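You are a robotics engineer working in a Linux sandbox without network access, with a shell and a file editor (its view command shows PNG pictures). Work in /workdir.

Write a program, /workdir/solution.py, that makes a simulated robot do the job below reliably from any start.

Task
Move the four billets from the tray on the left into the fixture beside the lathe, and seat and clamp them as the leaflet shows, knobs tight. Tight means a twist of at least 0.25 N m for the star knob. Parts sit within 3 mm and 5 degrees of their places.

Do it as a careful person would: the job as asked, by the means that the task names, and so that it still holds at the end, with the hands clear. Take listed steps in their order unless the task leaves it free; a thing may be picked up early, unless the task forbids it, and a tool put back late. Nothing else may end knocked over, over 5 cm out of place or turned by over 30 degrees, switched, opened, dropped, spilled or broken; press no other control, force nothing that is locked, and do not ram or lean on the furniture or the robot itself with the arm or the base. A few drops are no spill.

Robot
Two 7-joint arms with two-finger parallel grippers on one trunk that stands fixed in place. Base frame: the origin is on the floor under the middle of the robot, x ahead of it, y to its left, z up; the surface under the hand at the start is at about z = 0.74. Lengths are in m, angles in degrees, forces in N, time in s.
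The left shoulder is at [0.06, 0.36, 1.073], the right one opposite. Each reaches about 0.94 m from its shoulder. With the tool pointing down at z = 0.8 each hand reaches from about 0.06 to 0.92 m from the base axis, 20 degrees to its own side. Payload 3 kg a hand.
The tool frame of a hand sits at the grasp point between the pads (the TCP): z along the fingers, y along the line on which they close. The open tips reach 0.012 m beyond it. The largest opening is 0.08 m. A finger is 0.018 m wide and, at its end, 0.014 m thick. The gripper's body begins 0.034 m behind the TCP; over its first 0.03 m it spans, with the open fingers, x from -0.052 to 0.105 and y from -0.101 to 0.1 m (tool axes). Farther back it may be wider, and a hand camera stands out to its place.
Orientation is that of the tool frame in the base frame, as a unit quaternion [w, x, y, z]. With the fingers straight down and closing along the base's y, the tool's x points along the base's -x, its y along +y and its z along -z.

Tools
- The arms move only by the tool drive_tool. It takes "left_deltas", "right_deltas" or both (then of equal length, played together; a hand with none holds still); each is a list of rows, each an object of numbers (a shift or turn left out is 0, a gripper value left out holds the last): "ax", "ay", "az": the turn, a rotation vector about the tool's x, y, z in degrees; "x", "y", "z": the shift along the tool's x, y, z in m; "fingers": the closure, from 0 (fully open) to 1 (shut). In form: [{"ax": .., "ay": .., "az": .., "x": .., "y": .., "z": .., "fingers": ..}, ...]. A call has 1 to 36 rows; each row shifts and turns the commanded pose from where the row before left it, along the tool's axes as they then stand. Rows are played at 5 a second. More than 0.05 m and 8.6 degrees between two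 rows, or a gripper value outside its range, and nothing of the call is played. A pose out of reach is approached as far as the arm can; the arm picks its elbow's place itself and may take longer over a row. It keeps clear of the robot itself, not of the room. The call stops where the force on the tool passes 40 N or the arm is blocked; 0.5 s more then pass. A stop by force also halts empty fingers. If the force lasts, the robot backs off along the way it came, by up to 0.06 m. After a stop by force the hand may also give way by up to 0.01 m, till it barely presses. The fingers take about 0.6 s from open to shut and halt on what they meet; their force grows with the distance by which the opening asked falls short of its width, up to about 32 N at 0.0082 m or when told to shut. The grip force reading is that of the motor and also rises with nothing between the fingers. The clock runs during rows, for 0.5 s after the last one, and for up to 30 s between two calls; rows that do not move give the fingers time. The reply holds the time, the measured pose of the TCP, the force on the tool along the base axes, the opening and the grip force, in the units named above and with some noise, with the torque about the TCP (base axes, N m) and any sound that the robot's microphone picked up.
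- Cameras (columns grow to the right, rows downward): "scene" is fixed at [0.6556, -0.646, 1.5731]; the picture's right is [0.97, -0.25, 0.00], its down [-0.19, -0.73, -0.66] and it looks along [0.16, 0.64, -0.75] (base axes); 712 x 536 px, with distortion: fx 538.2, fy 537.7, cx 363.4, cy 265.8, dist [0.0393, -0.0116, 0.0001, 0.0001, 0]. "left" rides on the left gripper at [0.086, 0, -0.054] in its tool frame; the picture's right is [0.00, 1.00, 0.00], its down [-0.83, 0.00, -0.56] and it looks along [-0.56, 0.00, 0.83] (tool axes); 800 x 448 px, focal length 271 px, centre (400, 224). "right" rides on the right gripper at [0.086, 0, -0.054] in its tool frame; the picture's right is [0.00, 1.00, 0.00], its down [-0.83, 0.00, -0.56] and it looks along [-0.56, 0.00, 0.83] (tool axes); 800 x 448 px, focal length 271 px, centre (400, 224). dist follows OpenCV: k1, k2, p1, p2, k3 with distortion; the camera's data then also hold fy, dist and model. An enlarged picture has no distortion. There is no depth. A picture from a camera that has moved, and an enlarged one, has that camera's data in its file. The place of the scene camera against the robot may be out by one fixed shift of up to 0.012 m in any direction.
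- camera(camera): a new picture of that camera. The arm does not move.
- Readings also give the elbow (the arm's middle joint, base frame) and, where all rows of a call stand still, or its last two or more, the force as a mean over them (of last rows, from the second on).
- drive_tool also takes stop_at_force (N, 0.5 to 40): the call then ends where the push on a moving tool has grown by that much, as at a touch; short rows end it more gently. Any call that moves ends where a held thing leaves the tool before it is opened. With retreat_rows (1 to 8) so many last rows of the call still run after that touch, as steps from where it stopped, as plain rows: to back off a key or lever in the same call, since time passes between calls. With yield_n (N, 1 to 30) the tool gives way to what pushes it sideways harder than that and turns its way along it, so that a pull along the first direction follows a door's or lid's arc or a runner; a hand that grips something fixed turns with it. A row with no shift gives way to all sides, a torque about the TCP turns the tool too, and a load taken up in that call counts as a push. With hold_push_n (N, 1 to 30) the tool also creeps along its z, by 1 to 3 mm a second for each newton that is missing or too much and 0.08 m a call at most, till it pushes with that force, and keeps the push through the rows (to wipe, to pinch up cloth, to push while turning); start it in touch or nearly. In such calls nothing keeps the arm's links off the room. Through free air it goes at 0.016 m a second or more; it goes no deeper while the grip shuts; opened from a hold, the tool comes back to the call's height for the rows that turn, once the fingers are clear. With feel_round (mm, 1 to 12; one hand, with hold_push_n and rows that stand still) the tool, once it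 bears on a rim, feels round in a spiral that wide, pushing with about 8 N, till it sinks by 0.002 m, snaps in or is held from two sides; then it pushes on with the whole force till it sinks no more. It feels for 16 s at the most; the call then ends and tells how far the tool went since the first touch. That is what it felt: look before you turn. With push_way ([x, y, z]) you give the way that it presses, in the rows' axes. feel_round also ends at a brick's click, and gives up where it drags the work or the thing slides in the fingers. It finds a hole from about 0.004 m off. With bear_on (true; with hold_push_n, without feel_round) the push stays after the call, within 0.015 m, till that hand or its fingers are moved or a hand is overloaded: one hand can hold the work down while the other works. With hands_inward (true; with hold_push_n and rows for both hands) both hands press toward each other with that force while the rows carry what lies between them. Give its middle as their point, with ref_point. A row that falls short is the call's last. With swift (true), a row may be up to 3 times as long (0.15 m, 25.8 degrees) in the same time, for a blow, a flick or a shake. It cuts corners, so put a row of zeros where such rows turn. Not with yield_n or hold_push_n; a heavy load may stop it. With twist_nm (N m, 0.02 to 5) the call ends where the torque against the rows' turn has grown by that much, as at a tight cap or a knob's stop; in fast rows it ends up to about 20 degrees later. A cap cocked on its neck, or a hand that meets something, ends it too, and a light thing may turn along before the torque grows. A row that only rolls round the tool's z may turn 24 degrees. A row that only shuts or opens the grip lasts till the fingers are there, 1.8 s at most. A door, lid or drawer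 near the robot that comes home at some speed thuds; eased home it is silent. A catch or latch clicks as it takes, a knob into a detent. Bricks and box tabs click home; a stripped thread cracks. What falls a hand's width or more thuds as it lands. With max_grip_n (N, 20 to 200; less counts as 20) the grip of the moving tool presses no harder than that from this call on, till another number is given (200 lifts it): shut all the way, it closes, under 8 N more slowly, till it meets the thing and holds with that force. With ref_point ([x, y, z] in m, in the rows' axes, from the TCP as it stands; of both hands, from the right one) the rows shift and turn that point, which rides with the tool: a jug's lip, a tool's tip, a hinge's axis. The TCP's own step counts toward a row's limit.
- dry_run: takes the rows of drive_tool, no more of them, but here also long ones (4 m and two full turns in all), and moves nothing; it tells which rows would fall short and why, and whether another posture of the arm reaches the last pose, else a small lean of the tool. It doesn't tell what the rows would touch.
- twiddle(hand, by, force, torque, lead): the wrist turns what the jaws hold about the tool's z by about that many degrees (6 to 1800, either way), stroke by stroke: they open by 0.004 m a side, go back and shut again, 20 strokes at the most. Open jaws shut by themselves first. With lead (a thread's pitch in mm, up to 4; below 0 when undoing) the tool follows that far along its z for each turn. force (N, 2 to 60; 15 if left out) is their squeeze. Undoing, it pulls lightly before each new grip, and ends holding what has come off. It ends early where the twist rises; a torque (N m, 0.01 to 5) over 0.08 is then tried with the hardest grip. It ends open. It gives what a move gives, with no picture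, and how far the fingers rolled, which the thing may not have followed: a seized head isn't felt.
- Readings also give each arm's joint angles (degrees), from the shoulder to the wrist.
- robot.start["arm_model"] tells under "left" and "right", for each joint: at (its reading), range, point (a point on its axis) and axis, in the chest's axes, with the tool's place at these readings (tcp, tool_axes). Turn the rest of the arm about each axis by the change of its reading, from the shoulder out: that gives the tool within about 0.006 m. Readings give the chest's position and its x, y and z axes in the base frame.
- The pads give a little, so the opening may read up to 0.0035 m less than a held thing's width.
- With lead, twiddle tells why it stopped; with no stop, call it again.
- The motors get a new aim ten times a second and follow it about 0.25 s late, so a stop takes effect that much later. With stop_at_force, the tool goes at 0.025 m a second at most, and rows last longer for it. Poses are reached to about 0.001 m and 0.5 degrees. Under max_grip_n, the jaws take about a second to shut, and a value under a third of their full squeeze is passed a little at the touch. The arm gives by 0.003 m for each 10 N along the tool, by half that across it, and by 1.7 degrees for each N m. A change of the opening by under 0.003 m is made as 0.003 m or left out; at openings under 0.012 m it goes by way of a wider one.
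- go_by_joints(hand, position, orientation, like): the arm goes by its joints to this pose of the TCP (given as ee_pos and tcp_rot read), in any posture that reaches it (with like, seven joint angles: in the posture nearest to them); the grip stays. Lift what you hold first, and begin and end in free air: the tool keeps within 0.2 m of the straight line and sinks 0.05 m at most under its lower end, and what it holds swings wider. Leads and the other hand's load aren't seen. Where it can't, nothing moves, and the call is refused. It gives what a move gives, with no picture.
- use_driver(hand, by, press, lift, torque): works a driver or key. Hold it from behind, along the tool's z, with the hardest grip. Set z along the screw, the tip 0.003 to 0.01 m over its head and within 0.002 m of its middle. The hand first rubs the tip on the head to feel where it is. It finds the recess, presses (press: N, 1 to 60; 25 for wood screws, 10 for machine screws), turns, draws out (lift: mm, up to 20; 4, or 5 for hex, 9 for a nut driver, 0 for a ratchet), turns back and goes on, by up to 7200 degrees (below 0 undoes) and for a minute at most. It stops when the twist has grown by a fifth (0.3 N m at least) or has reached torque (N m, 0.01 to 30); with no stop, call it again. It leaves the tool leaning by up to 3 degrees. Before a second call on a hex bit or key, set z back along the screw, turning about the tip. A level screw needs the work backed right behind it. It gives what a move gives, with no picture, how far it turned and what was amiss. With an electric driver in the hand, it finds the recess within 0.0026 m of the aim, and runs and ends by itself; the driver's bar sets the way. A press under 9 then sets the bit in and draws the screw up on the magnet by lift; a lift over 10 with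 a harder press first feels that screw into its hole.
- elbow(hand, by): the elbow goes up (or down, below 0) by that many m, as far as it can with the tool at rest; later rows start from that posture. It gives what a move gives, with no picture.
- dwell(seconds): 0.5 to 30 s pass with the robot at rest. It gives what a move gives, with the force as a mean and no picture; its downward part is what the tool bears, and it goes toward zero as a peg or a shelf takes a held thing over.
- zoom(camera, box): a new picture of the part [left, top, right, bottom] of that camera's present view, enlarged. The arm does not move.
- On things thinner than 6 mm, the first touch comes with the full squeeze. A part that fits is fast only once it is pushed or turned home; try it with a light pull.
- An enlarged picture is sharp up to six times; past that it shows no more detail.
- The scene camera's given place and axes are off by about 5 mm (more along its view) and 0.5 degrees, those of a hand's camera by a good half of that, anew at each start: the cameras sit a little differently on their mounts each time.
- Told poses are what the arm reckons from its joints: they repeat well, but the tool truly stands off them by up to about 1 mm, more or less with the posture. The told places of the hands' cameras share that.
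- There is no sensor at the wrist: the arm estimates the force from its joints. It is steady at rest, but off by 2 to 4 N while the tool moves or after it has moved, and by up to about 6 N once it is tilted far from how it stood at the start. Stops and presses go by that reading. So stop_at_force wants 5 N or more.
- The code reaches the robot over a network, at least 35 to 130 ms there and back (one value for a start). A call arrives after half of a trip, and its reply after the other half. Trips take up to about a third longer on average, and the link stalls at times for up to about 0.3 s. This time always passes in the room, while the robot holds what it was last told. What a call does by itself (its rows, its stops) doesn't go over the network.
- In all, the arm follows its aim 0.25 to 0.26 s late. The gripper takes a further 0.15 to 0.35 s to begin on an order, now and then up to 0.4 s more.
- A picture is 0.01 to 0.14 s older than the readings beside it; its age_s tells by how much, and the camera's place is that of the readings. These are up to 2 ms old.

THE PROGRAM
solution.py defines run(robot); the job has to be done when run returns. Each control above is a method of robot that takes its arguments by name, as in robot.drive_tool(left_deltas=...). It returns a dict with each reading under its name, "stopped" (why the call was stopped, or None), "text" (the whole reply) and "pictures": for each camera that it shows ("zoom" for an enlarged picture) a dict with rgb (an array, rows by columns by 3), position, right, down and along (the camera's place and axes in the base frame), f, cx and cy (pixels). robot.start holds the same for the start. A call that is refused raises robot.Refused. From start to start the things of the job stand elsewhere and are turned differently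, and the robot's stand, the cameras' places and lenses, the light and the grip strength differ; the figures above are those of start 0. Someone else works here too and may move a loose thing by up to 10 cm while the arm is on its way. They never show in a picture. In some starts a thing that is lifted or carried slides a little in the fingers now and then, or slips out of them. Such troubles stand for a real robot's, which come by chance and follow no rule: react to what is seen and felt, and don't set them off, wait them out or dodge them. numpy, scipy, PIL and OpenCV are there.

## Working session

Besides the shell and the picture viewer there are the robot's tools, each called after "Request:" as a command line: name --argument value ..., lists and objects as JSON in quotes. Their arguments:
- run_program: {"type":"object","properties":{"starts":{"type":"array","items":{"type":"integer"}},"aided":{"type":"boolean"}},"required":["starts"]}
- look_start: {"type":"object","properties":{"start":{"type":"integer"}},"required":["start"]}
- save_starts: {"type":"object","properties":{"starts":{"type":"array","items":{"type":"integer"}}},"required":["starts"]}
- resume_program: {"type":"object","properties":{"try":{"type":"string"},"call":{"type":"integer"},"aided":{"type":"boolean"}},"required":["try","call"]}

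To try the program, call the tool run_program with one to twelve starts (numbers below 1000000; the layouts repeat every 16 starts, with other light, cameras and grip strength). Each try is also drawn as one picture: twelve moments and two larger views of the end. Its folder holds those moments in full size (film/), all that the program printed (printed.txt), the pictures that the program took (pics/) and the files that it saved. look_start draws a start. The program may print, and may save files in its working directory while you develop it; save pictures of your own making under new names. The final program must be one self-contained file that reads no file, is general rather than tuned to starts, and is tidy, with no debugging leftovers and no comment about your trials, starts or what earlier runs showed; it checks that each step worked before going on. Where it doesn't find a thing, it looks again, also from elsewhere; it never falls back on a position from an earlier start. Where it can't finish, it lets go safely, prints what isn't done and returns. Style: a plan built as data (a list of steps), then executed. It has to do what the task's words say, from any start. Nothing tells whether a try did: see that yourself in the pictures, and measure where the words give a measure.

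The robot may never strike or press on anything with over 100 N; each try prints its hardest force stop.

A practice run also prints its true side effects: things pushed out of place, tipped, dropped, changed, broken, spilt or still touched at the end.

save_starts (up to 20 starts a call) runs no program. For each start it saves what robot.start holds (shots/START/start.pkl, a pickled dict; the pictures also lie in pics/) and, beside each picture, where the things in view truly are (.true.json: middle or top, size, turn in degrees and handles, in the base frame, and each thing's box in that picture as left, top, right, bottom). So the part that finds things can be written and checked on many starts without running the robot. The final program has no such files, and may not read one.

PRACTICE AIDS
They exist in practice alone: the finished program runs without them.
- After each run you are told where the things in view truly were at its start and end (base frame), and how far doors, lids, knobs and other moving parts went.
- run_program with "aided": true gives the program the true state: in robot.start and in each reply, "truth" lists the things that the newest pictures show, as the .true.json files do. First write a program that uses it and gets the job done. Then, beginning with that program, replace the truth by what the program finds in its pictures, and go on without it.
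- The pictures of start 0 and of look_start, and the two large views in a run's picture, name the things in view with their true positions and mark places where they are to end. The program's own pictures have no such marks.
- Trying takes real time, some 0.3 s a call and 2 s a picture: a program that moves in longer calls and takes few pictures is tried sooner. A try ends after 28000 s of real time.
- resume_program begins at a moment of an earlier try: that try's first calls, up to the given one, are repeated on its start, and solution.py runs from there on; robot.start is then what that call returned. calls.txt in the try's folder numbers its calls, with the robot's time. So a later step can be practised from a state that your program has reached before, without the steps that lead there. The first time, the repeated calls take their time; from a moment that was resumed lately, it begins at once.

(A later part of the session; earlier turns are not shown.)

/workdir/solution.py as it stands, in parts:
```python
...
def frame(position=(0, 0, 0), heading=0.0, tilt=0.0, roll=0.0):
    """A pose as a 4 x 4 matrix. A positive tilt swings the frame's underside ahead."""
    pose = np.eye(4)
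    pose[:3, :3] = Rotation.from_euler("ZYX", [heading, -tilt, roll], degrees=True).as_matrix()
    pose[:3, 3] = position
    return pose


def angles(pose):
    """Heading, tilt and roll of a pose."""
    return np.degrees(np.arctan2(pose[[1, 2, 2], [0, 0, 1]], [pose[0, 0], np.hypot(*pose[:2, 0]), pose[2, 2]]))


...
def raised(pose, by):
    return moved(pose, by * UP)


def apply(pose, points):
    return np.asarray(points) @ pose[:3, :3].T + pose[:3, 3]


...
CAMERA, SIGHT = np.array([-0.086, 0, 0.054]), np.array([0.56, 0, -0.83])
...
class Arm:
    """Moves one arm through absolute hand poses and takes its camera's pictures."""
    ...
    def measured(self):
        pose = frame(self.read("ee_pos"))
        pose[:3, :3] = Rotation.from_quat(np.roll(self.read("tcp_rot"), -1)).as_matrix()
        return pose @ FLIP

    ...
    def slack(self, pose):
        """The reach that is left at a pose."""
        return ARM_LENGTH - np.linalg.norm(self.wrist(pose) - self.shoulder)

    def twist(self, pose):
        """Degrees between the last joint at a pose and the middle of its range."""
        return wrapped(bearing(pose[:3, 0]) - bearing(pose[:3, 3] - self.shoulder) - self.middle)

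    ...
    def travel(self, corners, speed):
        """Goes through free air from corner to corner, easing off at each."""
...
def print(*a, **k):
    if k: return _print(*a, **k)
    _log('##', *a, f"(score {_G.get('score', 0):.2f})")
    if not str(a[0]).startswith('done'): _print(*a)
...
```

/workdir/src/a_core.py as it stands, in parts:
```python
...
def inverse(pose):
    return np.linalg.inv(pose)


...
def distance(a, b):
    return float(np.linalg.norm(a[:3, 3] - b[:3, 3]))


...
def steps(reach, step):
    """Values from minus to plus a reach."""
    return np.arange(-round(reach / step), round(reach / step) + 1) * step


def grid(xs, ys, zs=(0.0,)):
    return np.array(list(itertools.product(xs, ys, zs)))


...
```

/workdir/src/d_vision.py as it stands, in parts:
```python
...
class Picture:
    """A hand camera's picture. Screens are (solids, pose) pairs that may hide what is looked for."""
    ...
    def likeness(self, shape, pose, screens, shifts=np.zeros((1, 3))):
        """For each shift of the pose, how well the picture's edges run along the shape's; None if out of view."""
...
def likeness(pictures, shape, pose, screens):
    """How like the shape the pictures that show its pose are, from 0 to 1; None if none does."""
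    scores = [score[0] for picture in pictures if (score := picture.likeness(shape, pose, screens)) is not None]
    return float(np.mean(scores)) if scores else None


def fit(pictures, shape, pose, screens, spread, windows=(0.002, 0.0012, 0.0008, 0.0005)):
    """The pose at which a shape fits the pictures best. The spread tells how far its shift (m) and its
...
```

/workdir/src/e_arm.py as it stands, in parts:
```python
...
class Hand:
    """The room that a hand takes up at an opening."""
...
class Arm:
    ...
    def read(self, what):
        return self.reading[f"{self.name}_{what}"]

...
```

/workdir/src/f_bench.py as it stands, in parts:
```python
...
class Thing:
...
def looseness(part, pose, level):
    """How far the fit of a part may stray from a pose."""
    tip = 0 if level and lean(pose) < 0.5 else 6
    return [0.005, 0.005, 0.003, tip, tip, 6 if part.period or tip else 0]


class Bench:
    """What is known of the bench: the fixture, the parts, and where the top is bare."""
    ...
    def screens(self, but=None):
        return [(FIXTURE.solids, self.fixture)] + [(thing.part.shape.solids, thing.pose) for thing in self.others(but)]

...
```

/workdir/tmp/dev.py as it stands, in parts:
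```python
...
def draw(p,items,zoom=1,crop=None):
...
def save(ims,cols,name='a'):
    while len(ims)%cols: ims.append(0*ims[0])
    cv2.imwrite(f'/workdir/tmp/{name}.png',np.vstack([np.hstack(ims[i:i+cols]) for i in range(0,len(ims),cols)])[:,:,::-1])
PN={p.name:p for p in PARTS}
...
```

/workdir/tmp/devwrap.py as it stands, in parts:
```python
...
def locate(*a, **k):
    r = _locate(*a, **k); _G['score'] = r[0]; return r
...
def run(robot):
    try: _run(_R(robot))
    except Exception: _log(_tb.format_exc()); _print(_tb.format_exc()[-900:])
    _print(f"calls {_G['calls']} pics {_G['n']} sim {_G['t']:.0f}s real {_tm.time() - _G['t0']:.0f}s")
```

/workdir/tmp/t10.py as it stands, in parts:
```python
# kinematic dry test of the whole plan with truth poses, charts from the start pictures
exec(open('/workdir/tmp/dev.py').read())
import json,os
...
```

Request:
run_program --starts '[3]' --aided true

```text
start 3: the program ran to its end; ended at 894 s after 502 calls; force stops 1, the hardest at 40 N; side effects: none; picture: runs/020_start3/film.png
truly, at the start (base frame, m): black seat bush middle [0.63, 0.158, 0.754], turned -83.0 degrees; long aluminium billet middle [0.717, 0.347, 0.781], turned -53.0 degrees; black seat bush middle [0.804, 0.125, 0.754], turned -105.0 degrees; long aluminium billet middle [0.837, 0.33, 0.781], turned -53.0 degrees; strap clamp middle [0.784, -0.31, 0.759], turned -82.0 degrees; bronze seat bush middle [0.605, 0.03, 0.754], turned -116.0 degrees; short brass billet middle [0.769, 0.278, 0.775], turned -53.0 degrees; bronze seat bush middle [0.891, 0.117, 0.754], turned -116.0 degrees; short brass billet middle [0.786, 0.399, 0.775], turned -53.0 degrees; strap clamp middle [0.793, -0.379, 0.759], turned -82.0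 degrees; star knob middle [0.616, -0.195, 0.753], turned -95.0 degrees; star knob middle [0.705, -0.248, 0.753], turned -67.0 degrees; blue billet tray middle [0.777, 0.339, 0.75], turned -53.0 degrees; strap rest middle [0.789, -0.345, 0.748], turned -82.0 degrees
truly, at the end (base frame, m): black seat bush middle [0.828, 0.0, 0.766], turned -38.0 degrees; long aluminium billet middle [0.829, 0.0, 0.789], turned -24.0 degrees; black seat bush middle [0.732, 0.0, 0.766], turned -91.0 degrees; long aluminium billet middle [0.731, 0.0, 0.789], turned -54.0 degrees; strap clamp middle [0.784, -0.31, 0.759], turned -82.0 degrees; bronze seat bush middle [0.828, -0.101, 0.766], turned 169.0 degrees; short brass billet middle [0.769, 0.278, 0.775], turned -53.0 degrees; bronze seat bush middle [0.732, -0.1, 0.766], turned -102.0 degrees; short brass billet middle [0.615, -0.32, 0.771], turned -126.0 degrees; strap clamp middle [0.793, -0.379, 0.759], turned -82.0 degrees; star knob middle [0.616, -0.195, 0.753], turned -95.0 degrees; star knob middle [0.705, -0.248, 0.753], turned -67.0 degrees; blue billet tray middle [0.777, 0.339, 0.75], turned -53.0 degrees; strap rest middle [0.789, -0.345, 0.748], turned -82.0 degrees
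seat the far left black seat bush: the black seat bush has slid too far in the jaws
seat the far left black seat bush: the black seat bush has slid too far in the jaws
seat the far left black seat bush: the black seat bush is not where it should be
seat the far left long aluminium billet: the long aluminium billet has slid too far in the jaws
seat the far right short brass billet: the short brass billet has slid too far in the jaws
seat the far right short brass billet: the short brass billet has slid too far in the jaws
seat the far right short brass billet: the short brass billet has slid too far in the jaws
seat the far right short brass billet: the short brass billet has slid too far in the jaws
seat the far right short brass billet: the short brass billet has slid too far in the jaws
seat the far right short brass billet: the short brass billet has slid too far in the jaws
Stopping: could not seat the far right short brass billet
Not done: seat the far right short brass billet; seat the near right short brass billet; seat the left strap clamp; seat the right strap clamp; seat the left star knob; tighten the left star knob; seat the right star knob; tighten the right star knob
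calls 502 pics 75 sim 894s real 851s
```

```bash
cd /workdir && cut -c1-210 runs/020_start3/trace.txt | grep -v '\]  \{5,\}' | head -150
```

```text
[12 17s] cal right [780.5 -49.7 769.5] [-0.1  0.   0. ] mount [ 1.5  0.8 -1.7] [0.76, 0.77, 0.78, 0.84, 0.85]
[36 55s] cal left [780.8 -50.8 770.8] [-0.2  0.   0. ] mount [-0.7  1.   4.3] [0.78, 0.77, 0.75, 0.8, 0.85]
[42 67s] stock False missing []
[42 67s] MOVE left black seat bush final 0.06 pick [804.7 124.2 771.4] [-60.  18.   0.] sl 59 put [829.   -1.  786.8] [-15.2  18.    0. ] sl 7
[46 92s]   on 0.78 [805.3 124.3 769.5] [0. 0. 0.] err [ 1.3 -0.7  1.5] ttilt 0
[49 97s]   feel 10 left [ 0.3  0.3 -0.2] F [-2.4 -0.5  1.4]
[50 99s]   took True 0.0516 30.6
[54 106s]   hold 0.77 [ 0.9 -0.2  0.4] [-0.   0.   0.4] err [ 0.6 -0.6  1.8] ttilt 0
[58 111s]   feel 22 left [0.2 0.5 8.2] F [-11.2   5.8  11.7]
[62 115s]   hold 0.76 [-1.7  2.5  1.9] [ 0.   4.  -7.6] err [ 0.3 -0.1  1.7] ttilt 9
[62 115s] ## seat the far left black seat bush: the black seat bush has slid too far in the jaws (score 0.76)
[66 126s]    stop drive_tool stopped in row 7 (left hand): the force on the tool changed by as much as was asked; the commanded pose now lies on the row's line, as far along as th
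[66 126s]   feel 7 left [ 1.7  1.  10.8] F [-1.  -1.6  1.3]
[77 144s] stock True missing []
[77 144s] MOVE left black seat bush final 0.06 pick [660.8 525.2 770.8] [-30.  18.  -0.] sl 211 put [829.   -1.  786.8] [-15.2  18.   -0. ] sl 7
[81 152s]   on 0.77 [662.4 526.5 769.4] [30. -0. -0.] err [ 1.4 -0.5  1.4] ttilt 0
[85 158s]   feel 10 left [-0.  -0.1 -0.4] F [-1.6  0.1 -0.1]
[87 161s]   took True 0.0516 31.3
[92 171s]   hold 0.79 [0.3 0.4 0.6] [ 0.  -0.   0.2] err [ 0.3 -0.1  2.3] ttilt 0
[95 176s]    stop drive_tool stopped in row 5 (left hand): the force on the tool changed by as much as was asked; the commanded pose now lies on the row's line, as far along as th
[95 176s]   feel 22 left [ 0.6 -0.1  8.5] F [-0.9  0.4 -0.9]
[99 179s]   hold 0.77 [-1.5  2.2  2.1] [ 0.   2.1 -3. ] err [ 0.9 -0.6  1.6] ttilt 4
[99 179s] ## seat the far left black seat bush: the black seat bush has slid too far in the jaws (score 0.77)
[103 190s]    stop drive_tool stopped in row 7 (left hand): the force on the tool changed by as much as was asked; the commanded pose now lies on the row's line, as far along as th
[103 190s]   feel 7 left [-1.  -1.  10.4] F [-1.  -1.3 -0.2]
[114 210s] stock True missing []
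[114 210s] MOVE left black seat bush final 0.06 pick [612.8 495.2 770.8] [-30.  18.   0.] sl 264 put [829.   -1.  786.8] [-15.2  18.   -0. ] sl 7
[118 218s] ## seat the far left black seat bush: the black seat bush is not where it should be (score 0.00)
[127 236s] stock True missing []
[127 236s] MOVE left black seat bush final 0.06 pick [630.5 157.7 770.4] [-60.  18.   0.] sl 231 put [829.   -1.  786.8] [-15.2  18.    0. ] sl 7
[131 247s]   on 0.79 [631.3 157.4 768.7] [0. 0. 0.] err [ 1.3 -0.6  0.7] ttilt 0
[135 253s]   feel 10 left [-0.8  0.5 -0.5] F [-1.  -0.1  1.9]
[138 257s]   took True 0.0516 30.8
[144 267s]   hold 0.78 [0.6 0.6 0.4] [ 0.  -0.3  0.4] err [-0.1 -0.5  1.3] ttilt 0
[148 272s]    stop drive_tool stopped in row 5 (left hand): the force on the tool passed its limit at 40 N (the readings are from after the stop); the commanded pose is now the mea
[148 272s]   feel 22 left [-0.   0.6 -1. ] F [-1.4 -0.8 -0.6]
[151 275s]   on 0.81 [828.6  -0.8 781.3] [44.8 -0.4  0. ] err [ 0.6 -0.8  1.3] ttilt 0
[151 275s]   is_at True [-0.4  0.2  0.6] [45.  -0.4  0. ]
[151 275s] ## done: seat the far left black seat bush (score 0.81)
[151 275s] MOVE left black seat bush final 0.57 pick [701.8 467.4 769.5] [-30.   0.   0.] sl 149 put [733.   -0.7 786.8] [-45.2   0.    0. ] sl 39
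[156 285s]   on 0.76 [701.9 467.8 769.1] [0. 0. 0.] err [ 1.9 -1.2  1.1] ttilt 0
[160 291s]   feel 10 left [ 0.6 -0.2 -0.3] F [0.4 0.2 0.5]
[163 295s]   took True 0.0516 31.4
[167 304s]   hold 0.76 [0.6 0.6 0. ] [-0.  -0.3 -0.1] err [ 0.6 -1.   1.3] ttilt 0
[171 309s]   feel 22 left [ 0.2 -0.2 -0.3] F [-1.6 -1.8 -0.7]
[174 312s]   on 0.80 [732.9  -1.1 781.1] [-15.2  -0.1  -0.2] err [ 0.8 -1.1  1.1] ttilt 0
[174 312s]   is_at True [-0.2 -0.5  0.4] [-15.   -0.1  -0.2]
[174 312s] ## done: seat the near left black seat bush (score 0.80)
[174 312s] MOVE right bronze seat bush final 0.18 pick [605.6  30.  771.7] [75. 10.  0.] sl 153 put [828.4 -99.7 785.5] [-0.1 10.   0. ] sl 22
[180 330s]   on 0.91 [605.5  30.2 768. ] [0. 0. 0.] err [0.5 0.2 0. ] ttilt 0
[184 336s]   feel 10 left [-0.   0.3  0.5] F [-1.1  1.3  0.5]
[187 340s]   took True 0.051 31.0
[192 349s]   hold 0.78 [0.  0.4 0.3] [ 0.   0.1 -0.4] err [0.  0.3 0.5] ttilt 0
[196 354s]   feel 22 left [ 0.3  0.  -0.1] F [ 0.2 -0.2 -2.5]
[199 357s]   on 0.82 [ 828.7 -100.   780.3] [-75.1   0.2  -0. ] err [0.7 0.9 0.3] ttilt 0
[199 357s]   is_at True [ 0.3 -0.3  0.8] [-75.    0.2  -0. ]
[199 357s] ## done: seat the far right bronze seat bush (score 0.82)
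[199 357s] MOVE left bronze seat bush final 0.07 pick [890.9 116.2 771.3] [-15.  28.  -0.] sl 10 put [ 732.7 -100.7  786.8] [-0.2 28.  -0. ] sl 51
[205 374s]   on 0.84 [891.5 116.2 769.4] [0. 0. 0.] err [ 0.5 -0.8  1.4] ttilt 0
[207 378s]   feel 10 left [-0.   0.9 -0.3] F [-2.4 -0.4  1.2]
[209 380s]   took True 0.051 31.5
[215 391s]   hold 0.78 [-0.2  0.6  0.3] [ 0.  -0.2 -0. ] err [-0.3  0.1  2.1] ttilt 0
[219 396s]   feel 22 left [-0.3  0.4  0.8] F [-1.6  0.  -1.5]
[222 399s]   on 0.85 [ 732.2 -100.9  781.1] [14.8 -0.1 -0.1] err [ 0.2 -0.9  1.1] ttilt 0
[222 399s]   is_at True [-0.4 -0.2  0.4] [15.  -0.1 -0.1]
[222 399s] ## done: seat the near right bronze seat bush (score 0.85)
[222 399s] MOVE left long aluminium billet final 0.49 pick [718.4 347.  810.7] [-45.  24.   0.] sl 195 put [829.   -1.  819.8] [-15.2  24.    0. ] sl 26
[226 406s]   on 0.74 [718.  346.6 820.7] [0. 0. 0.] err [ 1.  -0.4  2.2] ttilt 0
[229 411s]   feel 10 left [0.5 0.4 0.4] F [-1.  -0.7  0.2]
[232 415s]   took True 0.0354 30.9
[238 425s]   hold 0.77 [ 8.7 -5.4 -1.9] [-0.  -2.9  2.4] err [ 8.7 -0.7 -0.5] ttilt 0
[238 425s] ## seat the far left long aluminium billet: the long aluminium billet has slid too far in the jaws (score 0.77)
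[242 434s]    stop drive_tool stopped in row 7 (left hand): the force on the tool changed by as much as was asked; the commanded pose now lies on the row's line, as far along as th
[242 434s]   feel 7 left [ 2.8  0.2 10.6] F [-0.2 -0.2  1.7]
[253 453s] stock True missing []
[253 453s] MOVE left long aluminium billet final 0.49 pick [610.  497.3 806.5] [-30.  24.   0.] sl 283 put [829.   -1.  819.8] [-15.2  24.    0. ] sl 26
[257 462s]   on 0.72 [609.4 497.6 816.7] [0. 0. 0.] err [ 1.4 -0.4  2.2] ttilt 0
[261 468s]   feel 10 left [ 0.  -0.2  0.6] F [-1.2 -0.1  0.8]
[264 472s]   took True 0.0354 31.1
[270 482s]   hold 0.77 [0.3 0.6 0. ] [ 0.  -0.6  0. ] err [ 0.3 -0.4  1.7] ttilt 1
[273 486s]   feel 22 left [-0.1  0.1  0.6] F [-2.4 -0.5 -1. ]
[276 490s]   on 0.78 [829.   -0.7 827.9] [14.8 -0.2  0.2] err [-0.2 -0.6  1.4] ttilt 0
[276 490s]   is_at True [-0.1  0.3  1.1] [15.  -0.2  0.2]
[276 490s] ## done: seat the far left long aluminium billet (score 0.78)
[276 490s] MOVE left long aluminium billet final 0.9 pick [839.4 329.5 810.7] [-45.   6.  -0.] sl 40 put [733.   -0.7 819.8] [-45.2   6.   -0. ] sl 62
[280 495s]   on 0.78 [838.3 329.2 820.7] [0. 0. 0.] err [ 1.3 -0.8  2.2] ttilt 0
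[284 501s]   feel 10 left [-0.1  0.5 -1.2] F [-0.6 -0.6  0.8]
[286 503s]   took True 0.0354 30.7
[291 513s]   hold 0.77 [ 1.   0.4 -0.3] [-0.  -0.2 -0.1] err [ 0.8 -1.   1.7] ttilt 0
[295 519s]   feel 22 left [ 0.6 -0.4  0.8] F [-1.2 -1.9  1.6]
[298 522s]   on 0.83 [732.   -0.7 827.9] [-0.2 -0.3  0.3] err [ 0.8 -0.5  1.4] ttilt 0
[298 522s]   is_at True [-1.  -0.1  1.2] [ 0.  -0.3  0.3]
[298 522s] ## done: seat the near left long aluminium billet (score 0.83)
[298 522s] MOVE left short brass billet relay 1.0 pick [787.5 398.8 798. ] [-45.   0.   0.] sl 75 put [612.8  69.2 794.8] [-75.   0.   0.] sl 178
[302 539s]   on 0.87 [787.  397.7 807. ] [0. 0. 0.] err [ 1.  -1.3  1. ] ttilt 0
[305 544s]   feel 10 left [ 0.2 -0.4 -0.8] F [-0.7 -1.6  0.9]
[308 548s]   took True 0.0297 31.6
[314 558s]   hold 0.84 [0.5 1.2 0.7] [ 0.  -0.1  0.1] err [ 0.4 -1.4  1.6] ttilt 0
[318 563s]   feel 8 left [-0.  -0.5  0.4] F [-0.8 -1.   0.7]
[320 566s] MOVE right short brass billet final 0.76 pick [612.8  69.2 794.8] [90. 16.  0.] sl 133 put [828.4 -99.7 805.5] [-0.1 16.   0. ] sl 41
[326 582s]   on 0.90 [612.2  70.1 802.4] [-30.   0.   0.] err [0.2 0.1 0.4] ttilt 0
[329 587s]   feel 10 left [ 0.1 -0.  -0.2] F [-2.5  1.1  0.6]
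[330 588s]   took True 0.0297 31.0
[336 599s]   hold 0.85 [-2.9  6.8  5.6] [ 0.   3.5 -7.8] err [2.8 0.4 6. ] ttilt 0
[336 599s] ## seat the far right short brass billet: the short brass billet has slid too far in the jaws (score 0.85)
[340 608s]    stop drive_tool stopped in row 5 (right hand): the force on the tool changed by as much as was asked; the commanded pose now lies on the row's line, as far along as t
[340 608s]   feel 7 left [ 1.5 -0.3 17.4] F [-0.9 -0.4 -2.2]
[351 627s] stock True missing []
[351 627s] MOVE right short brass billet final 0.76 pick [ 612.8 -482.8  794.8] [30. 16. -0.] sl 270 put [828.4 -99.7 805.5] [-0.1 16.  -0. ] sl 41
[355 636s]   on 0.87 [ 617.6 -482.2  802.4] [-90.   0.   0.] err [0.6 0.8 0.4] ttilt 0
[355 636s]   took False 0.0486 0.1
[355 636s] MOVE right short brass billet final 0.76 pick [ 617.6 -482.2  794.4] [30. 16. -0.] sl 265 put [828.4 -99.7 805.5] [-0.1 16.  -0. ] sl 41
[359 640s]   on 0.85 [ 617.7 -482.2  802.5] [-90.   0.   0.] err [0.7 0.8 0.5] ttilt 0
[363 646s]   feel 10 left [ 0.1 -0.5  0. ] F [-1.5  1.4  0.2]
[364 649s]   took True 0.0297 31.0
[370 658s]   hold 0.85 [-2.2  6.8  5.6] [ 0.   3.1 -7.9] err [ 3.3 -0.3  6.4] ttilt 1
[370 658s] ## seat the far right short brass billet: the short brass billet has slid too far in the jaws (score 0.85)
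[374 666s]    stop drive_tool stopped in row 5 (right hand): the force on the tool changed by as much as was asked; the commanded pose now lies on the row's line, as far along as t
[374 666s]   feel 7 left [ 0.2  0.  18. ] F [-0.9  0.7 -2.9]
[385 684s] stock True missing []
[385 684s] MOVE right short brass billet final 0.76 pick [ 612.8 -314.8  794.8] [45. 16. -0.] sl 282 put [828.4 -99.7 805.5] [-0.1 16.   0. ] sl 41
[389 691s]   on 0.80 [ 615.8 -313.1  802.8] [-75.  -0.  -0.] err [0.8 0.9 0.8] ttilt 0
[392 696s]   feel 10 left [ 0.3 -0.1  0.6] F [-0.8  0.5  0.7]
[395 700s]   took True 0.0297 30.7
[399 708s]   hold 0.82 [-2.6  6.2  6.1] [ 0.   3.4 -7.7] err [2.4 0.  6.8] ttilt 0
[399 708s] ## seat the far right short brass billet: the short brass billet has slid too far in the jaws (score 0.82)
[403 716s]    stop drive_tool stopped in row 5 (right hand): the force on the tool changed by as much as was asked; the commanded pose now lies on the row's line, as far along as t
[403 716s]   feel 7 left [-0.3 -0.5 18.2] F [-1.6  1.2 -1.9]
[414 735s] stock True missing []
[414 735s] MOVE right short brass billet final 0.76 pick [ 612.8 -482.8  794.8] [30. 16. -0.] sl 270 put [828.4 -99.7 805.5] [-0.1 16.   0. ] sl 41
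[418 742s]   on 0.85 [ 616.6 -481.6  802.5] [-90.   0.   0.] err [0.6 0.4 0.5] ttilt 0
[422 748s]   feel 10 left [-0.1 -0.4 -0. ] F [-0.2  0.6  1. ]
[423 750s]   took True 0.0297 31.3
[429 759s]   hold 0.84 [-2.5  6.2  5.8] [ 0.   3.5 -7.8] err [2.9 0.3 7.1] ttilt 0
[429 759s] ## seat the far right short brass billet: the short brass billet has slid too far in the jaws (score 0.84)
[433 768s]    stop drive_tool stopped in row 5 (right hand): the force on the tool changed by as much as was asked; the commanded pose now lies on the row's line, as far along as t
[433 768s]   feel 7 left [-0.1  0.2 17.8] F [-0.6  1.9 -2.3]
[444 790s] stock True missing []
[444 790s] MOVE right short brass billet final 0.76 pick [ 612.8 -320.8  794.8] [45. 16.  0.] sl 283 put [828.4 -99.7 805.5] [-0.1 16.   0. ] sl 41
[448 800s]   on 0.82 [ 615.8 -318.6  802.6] [-75.  -0.   0.] err [0.8 0.4 0.6] ttilt 0
[452 806s]   feel 10 left [ 0.3  0.  -0.1] F [-0.6  0.4  1.6]
[455 809s]   took True 0.0294 31.4
[461 819s]   hold 0.85 [-3.2  7.1  5.8] [ 0.   3.3 -7.8] err [2.8 0.5 6.8] ttilt 0
[461 819s] ## seat the far right short brass billet: the short brass billet has slid too far in the jaws (score 0.85)
[465 828s]    stop drive_tool stopped in row 5 (right hand): the force on the tool changed by as much as was asked; the commanded pose now lies on the row's line, as far along as t
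[465 828s]   feel 7 left [-0.6  0.7 18.2] F [-1.3 -0.1 -0.8]
[476 847s] stock True missing []
[476 847s] MOVE right short brass billet final 0.76 pick [ 612.8 -482.8  794.8] [30. 16.  0.] sl 270 put [828.4 -99.7 805.5] [-0.1 16.   0. ] sl 41
[480 856s]   on 0.85 [ 615.9 -481.5  802.5] [-90.  -0.  -0.] err [0.9 0.5 0.5] ttilt 0
[484 862s]   feel 10 left [ 0.  -0.4  0.4] F [-1.3  1.1  1. ]
```

View /workdir/runs/020_start3/film.png

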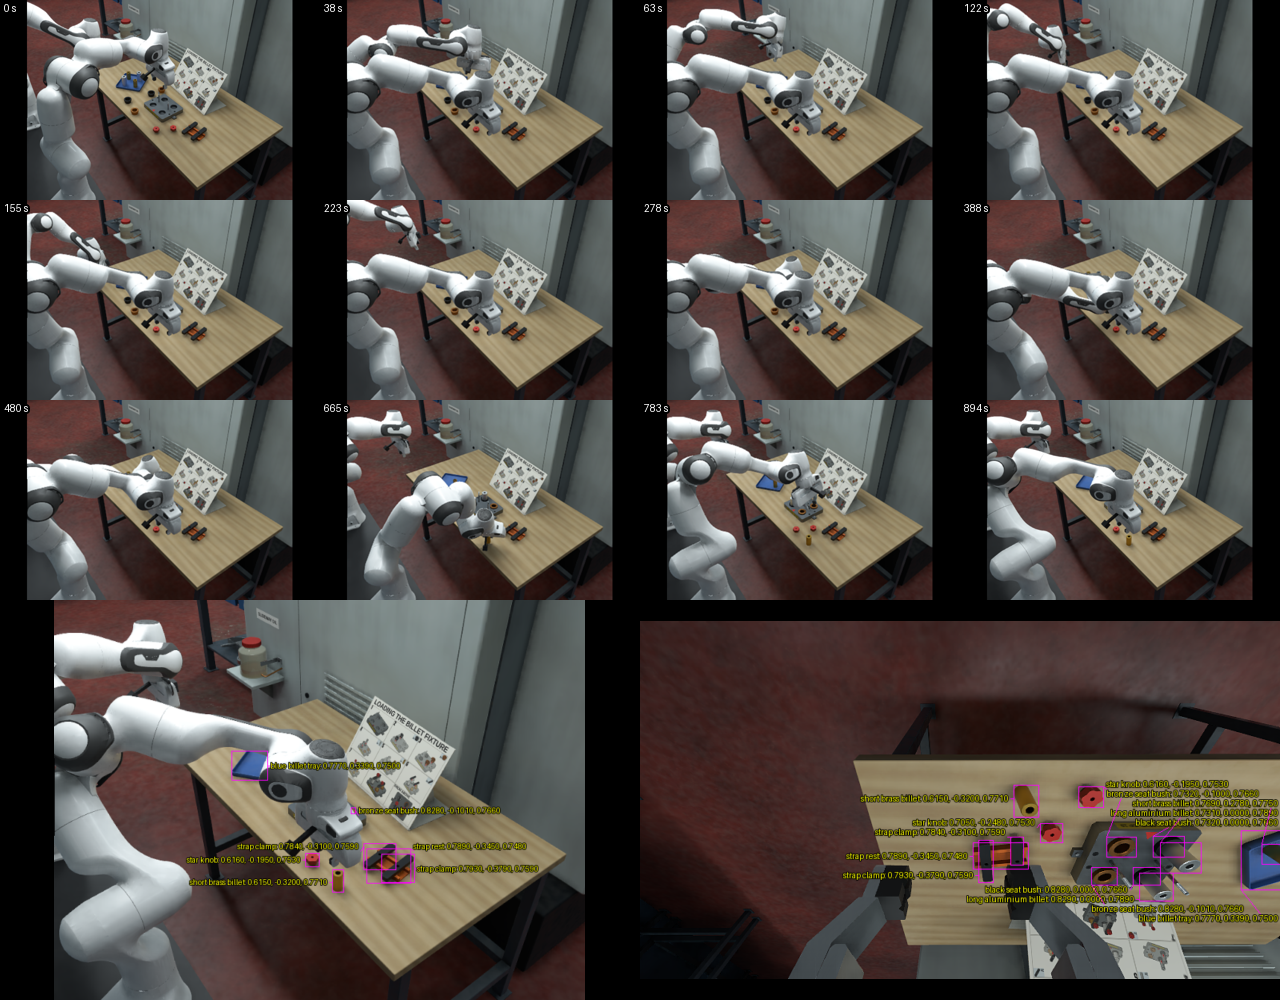

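```bash
cd /workdir && cat >> tmp/dev.py <<'EOF'

def looks(run):
    f=open(glob.glob(f'/workdir/runs/{run}*/looks.pkl')[0] if not run.endswith('pkl') else run,'rb'); out={}
    while True:
        try: l=pickle.load(f)
        except EOFError: return out
        out[l['call']]=l
def lpic(l):
    shot=dict(l['meta'],rgb=cv2.imdecode(l['png'],1))
    return Picture(shot,l['mount'],l['balance'],(Hand(l['width']).in_view,l['pose']))
def lbench(l):
    b=Bench(l['fixture']); b.things=[Thing(PN[n],p,s) for n,p,s in l['things']]; return b
EOF
cat > tmp/v1.py <<'EOF'
exec(open('/workdir/tmp/dev.py').read())
L=looks(sys.argv[1]); ims=[]
for c in map(int,sys.argv[2:]):
    l=L[c]; p=lpic(l); items=[]
    if l['load']: items=[(PN[l['load'][0]].shape,l['pose']@l['load'][1],[])]
    else: items=[(PN[n].shape,q,[]) for n,q,s in l['things'] or []]
    im=draw(p,items); im=cv2.resize(im,(800,448)); cv2.putText(im,str(c),(5,20),0,.7,(255,255,0),2); ims.append(im)
save(ims,2)
EOF
python tmp/v1.py 020_start3 54 62 99 238 336 314
```

```text
(no output)
```

View /workdir/tmp/a.png

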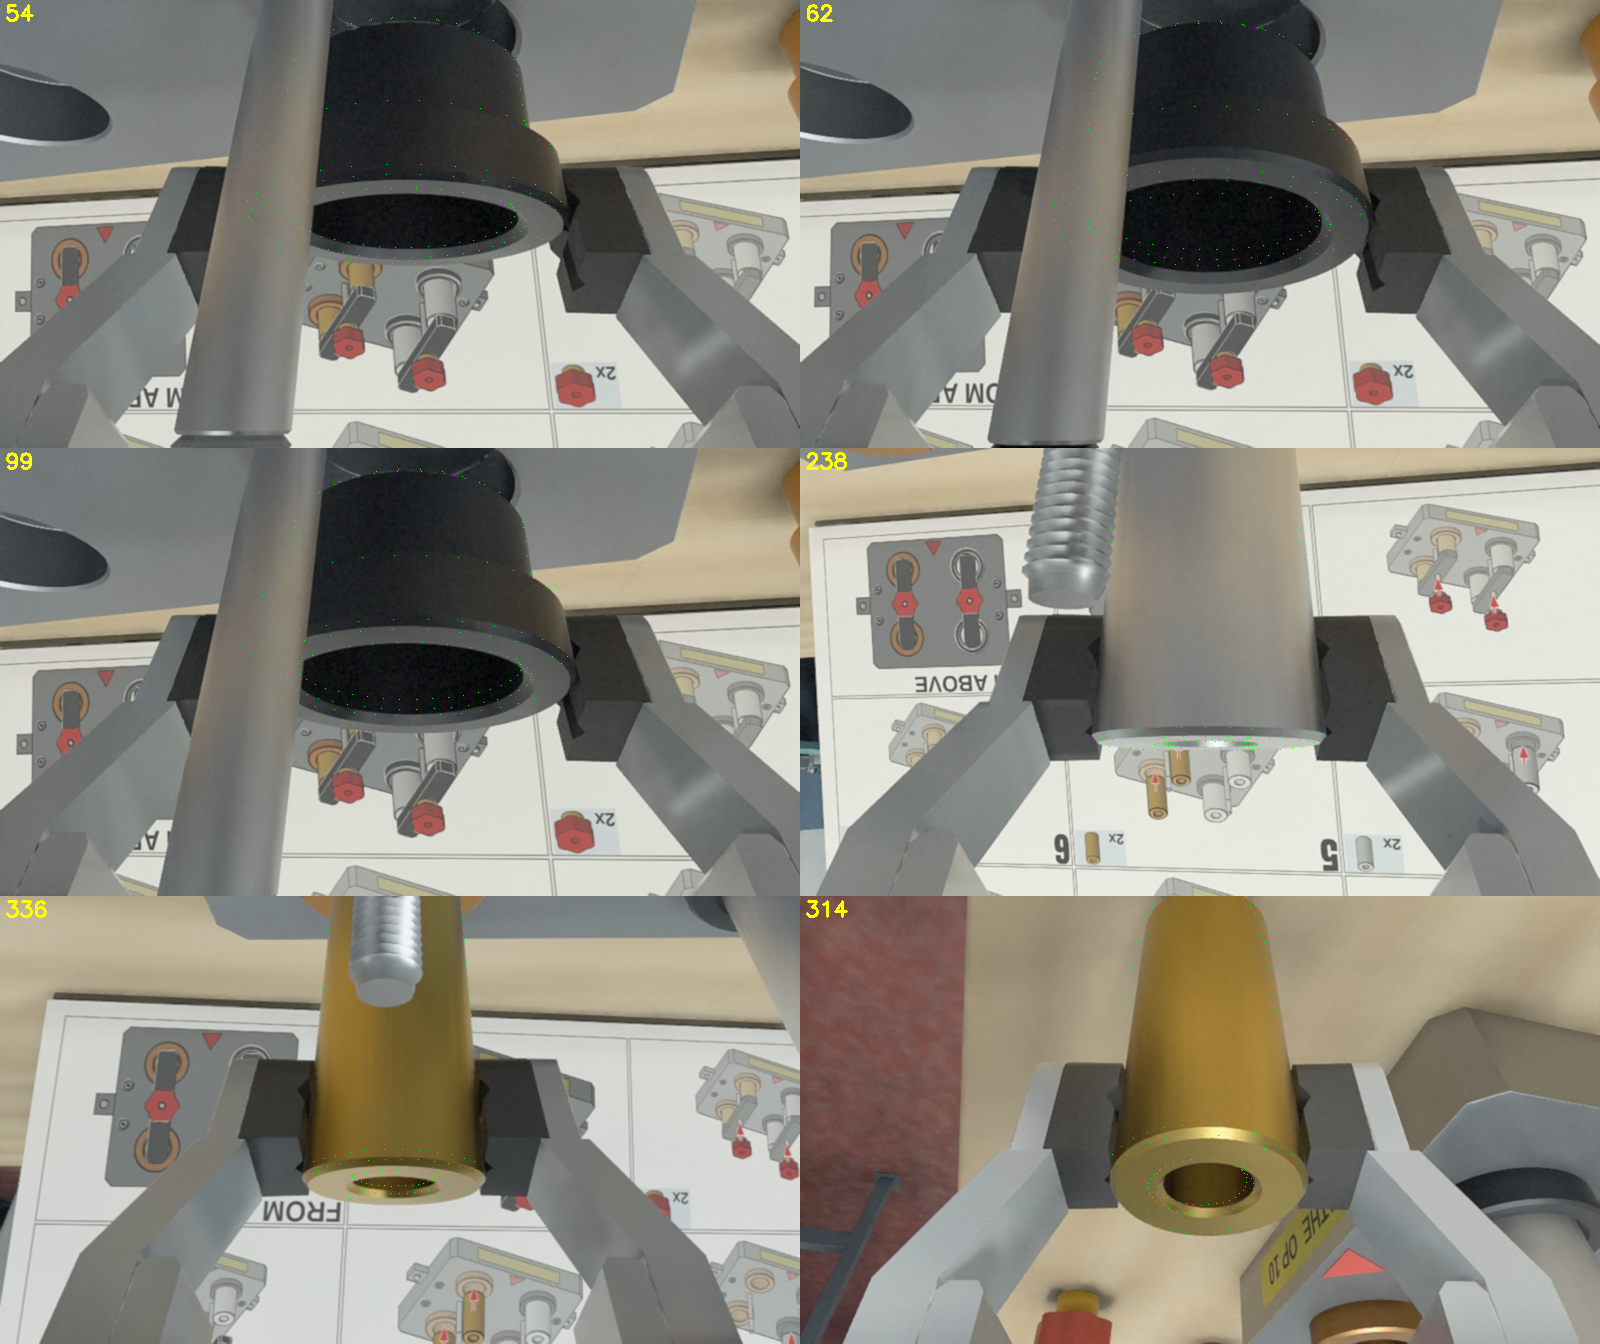

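```bash
cd /workdir && cat > tmp/exp11.py <<'EOF'

np.set_printoptions(suppress=True, linewidth=200, precision=1)
def run(robot):
    import pickle
    robot.start.setdefault('arm_model', pickle.loads(MODEL))
    L=Arm(robot,'left'); R=Arm(robot,'right')
    print(L.pose[:3,3]*1000,angles(L.pose))
    # right camera looks from the side
    tgt=np.array([.79,0,.83])
    pose=frame((0,0,0),80,28); pose[:3,3]=tgt-apply(pose,CAMERA+0.26*SIGHT)
    print(pose[:3,3],R.slack(pose),R.twist(pose))
    R.travel([raised(pose,.1),pose],.15)
    put=frame((.8285,-.0012,.7868),-15.2,18)
    for h in (22,14,12,10,8,6,4,2,0):
        L.travel([raised(put,h/1000)],.02)
        L.reading=robot.dwell(seconds=1)
        print(h,(L.measured()[:3,3]-raised(put,h/1000)[:3,3])*1000,angles(L.measured()),L.read('contact_force'),L.read('moment'),L.read('joint angles'))
        if h in (14,8,0): robot.zoom(camera='right',box=[280,150,520,330]); robot.camera(camera='left')
EOF
python - <<'EOF'
import pickle,glob
st=pickle.load(open('/workdir/shots/3/start.pkl','rb'))
s=''.join(open(f).read() for f in sorted(glob.glob('/workdir/src/[a-g]_*.py')))+f"\nMODEL={pickle.dumps(st['arm_model'])!r}\n"+open('/workdir/tmp/exp11.py').read()
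open('/workdir/solution.py','w').write(s)
EOF
```

```text
(no output)
```

Request:
resume_program --try "020_start3" --call 53

```text
start 3: the program ran to its end; ended at 137 s after 25 calls; force stops 0; side effects: fx bush long1 is still touched; picture: runs/021_start3/film.png
truly, at the start (base frame, m): black seat bush middle [0.63, 0.158, 0.754], turned -83.0 degrees; long aluminium billet middle [0.717, 0.347, 0.781], turned -53.0 degrees; black seat bush middle [0.804, 0.125, 0.754], turned -105.0 degrees; long aluminium billet middle [0.837, 0.33, 0.781], turned -53.0 degrees; strap clamp middle [0.784, -0.31, 0.759], turned -82.0 degrees; bronze seat bush middle [0.605, 0.03, 0.754], turned -116.0 degrees; short brass billet middle [0.769, 0.278, 0.775], turned -53.0 degrees; bronze seat bush middle [0.891, 0.117, 0.754], turned -116.0 degrees; short brass billet middle [0.786, 0.399, 0.775], turned -53.0 degrees; strap clamp middle [0.793, -0.379, 0.759], turned -82.0 degrees; star knob middle [0.616, -0.195, 0.753], turned -95.0 degrees; star knob middle [0.705, -0.248, 0.753], turned -67.0 degrees; blue billet tray middle [0.777, 0.339, 0.75], turned -53.0 degrees; strap rest middle [0.789, -0.345, 0.748], turned -82.0 degrees
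truly, at the end (base frame, m): black seat bush middle [0.63, 0.158, 0.754], turned -83.0 degrees; long aluminium billet middle [0.717, 0.347, 0.781], turned -53.0 degrees; black seat bush middle [0.828, 0.0, 0.769], turned -60.0 degrees; strap clamp middle [0.784, -0.31, 0.759], turned -82.0 degrees; bronze seat bush middle [0.605, 0.03, 0.754], turned -116.0 degrees; short brass billet middle [0.769, 0.278, 0.775], turned -53.0 degrees; bronze seat bush middle [0.891, 0.117, 0.754], turned -116.0 degrees; strap clamp middle [0.793, -0.379, 0.759], turned -82.0 degrees; star knob middle [0.616, -0.195, 0.753], turned -95.0 degrees; star knob middle [0.705, -0.248, 0.753], turned -67.0 degrees; billet fixture leaflet middle [1.067, -0.062, 0.873], turned -96.0 degrees; strap rest middle [0.789, -0.345, 0.748], turned -82.0 degrees; blue billet tray middle [0.777, 0.339, 0.75], turned -53.0 degrees
[829.   -1.2 808.4] [-15.4  18.    0.1]
[ 0.8 -0.1  0.9] 0.10037539559462128 16.746553784942137
22 [ 0.6  0.3 -0. ] [-14.9  18.    0.1] [-1.6, 0.6, -1.2] [0.09, -0.29, -0.02] [22.2, 72.6, 7.1, 45.9, -13.6, 44.4, 16.7]
14 [ 0.7  0.4 -0.4] [-14.9  18.    0.1] [-0.5, -0.4, -1.3] [0.14, -0.23, -0.03] [22.3, 73.9, 7.0, 44.9, -13.5, 44.2, 16.6]
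12 [0.7 0.4 0.7] [-14.9  18.    0.1] [-1.6, -1.1, 1.1] [0.18, -0.22, -0.01] [22.3, 74.0, 7.0, 44.7, -13.5, 44.1, 16.6]
10 [0.6 0.3 2.5] [-14.9  18.1   0.2] [-3.5, 0.0, 3.8] [0.19, -0.24, 0.0] [22.4, 74.0, 6.9, 44.8, -13.6, 44.0, 16.7]
8 [0.4 0.3 4.4] [-14.9  18.2   0.2] [-5.8, 1.0, 6.8] [0.22, -0.24, 0.02] [22.4, 74.0, 6.8, 44.9, -13.6, 43.9, 16.8]
6 [-0.1  0.5 -2.1] [-14.9  17.9   0. ] [-1.5, -1.4, -1.5] [0.07, -0.19, 0.0] [22.4, 75.3, 7.0, 43.6, -13.4, 44.0, 16.4]
4 [ 0.1  0.2 -1. ] [-14.9  18.    0.1] [-1.7, 0.1, -1.1] [0.01, -0.23, 0.02] [22.5, 75.5, 6.9, 43.4, -13.5, 44.0, 16.6]
2 [ 0.1  0.4 -0.5] [-14.9  17.9   0. ] [-2.8, -1.5, -0.4] [-0.03, -0.08, -0.03] [22.4, 75.8, 7.0, 43.0, -13.4, 44.1, 16.4]
0 [ 0.3  0.3 -0.3] [-14.9  18.    0. ] [-4.1, -2.2, 0.1] [0.06, -0.17, 0.01] [22.5, 76.1, 6.9, 42.7, -13.4, 44.1, 16.4]
```

```bash
cd /workdir && cat > tmp/v2.py <<'EOF'
exec(open('/workdir/tmp/dev.py').read())
L=looks('020_start3'); ims=[]
for c in (238,336):
    l=L[c]; p=lpic(l); b=lbench(l); part=PN[l['load'][0]]; held=l['load'][1]; hand=l['pose']
    scr=[s for s in b.screens() if distance(s[1],hand)>0.0]
    nominal=fit([p],part.shape,hand@held,scr[:1],looseness(part,hand@held,False))
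    poses = [hand @ frame(tilt=tilt) @ held for tilt in steps(9, 3)]
    shifts = grid(steps(0.007, 0.0007), [0], steps(0.007, 0.0007)) @ hand[:3, :3].T
    sc,pose=locate([p],part.shape,poses,shifts,scr[:1],looseness(part,hand@held,False))
    for q in (nominal,pose):
        print(c,likeness([p],part.shape,q,scr[:1]),(inverse(hand)@q)[:3,3]*1000-held[:3,3]*1000)
        ims.append(draw(p,[(part.shape,q,scr[:1])],2)[200:800,400:1200])
save(ims,2)
EOF
python tmp/v2.py
```

```text
238 0.7127968668937683 [-0.61  0.57  0.22]
238 0.7655006647109985 [ 8.35  2.31 -5.79]
336 0.8127108812332153 [ 1.03 -0.17  0.33]
336 0.8440008759498596 [ 9.15 -0.96  3.13]
```

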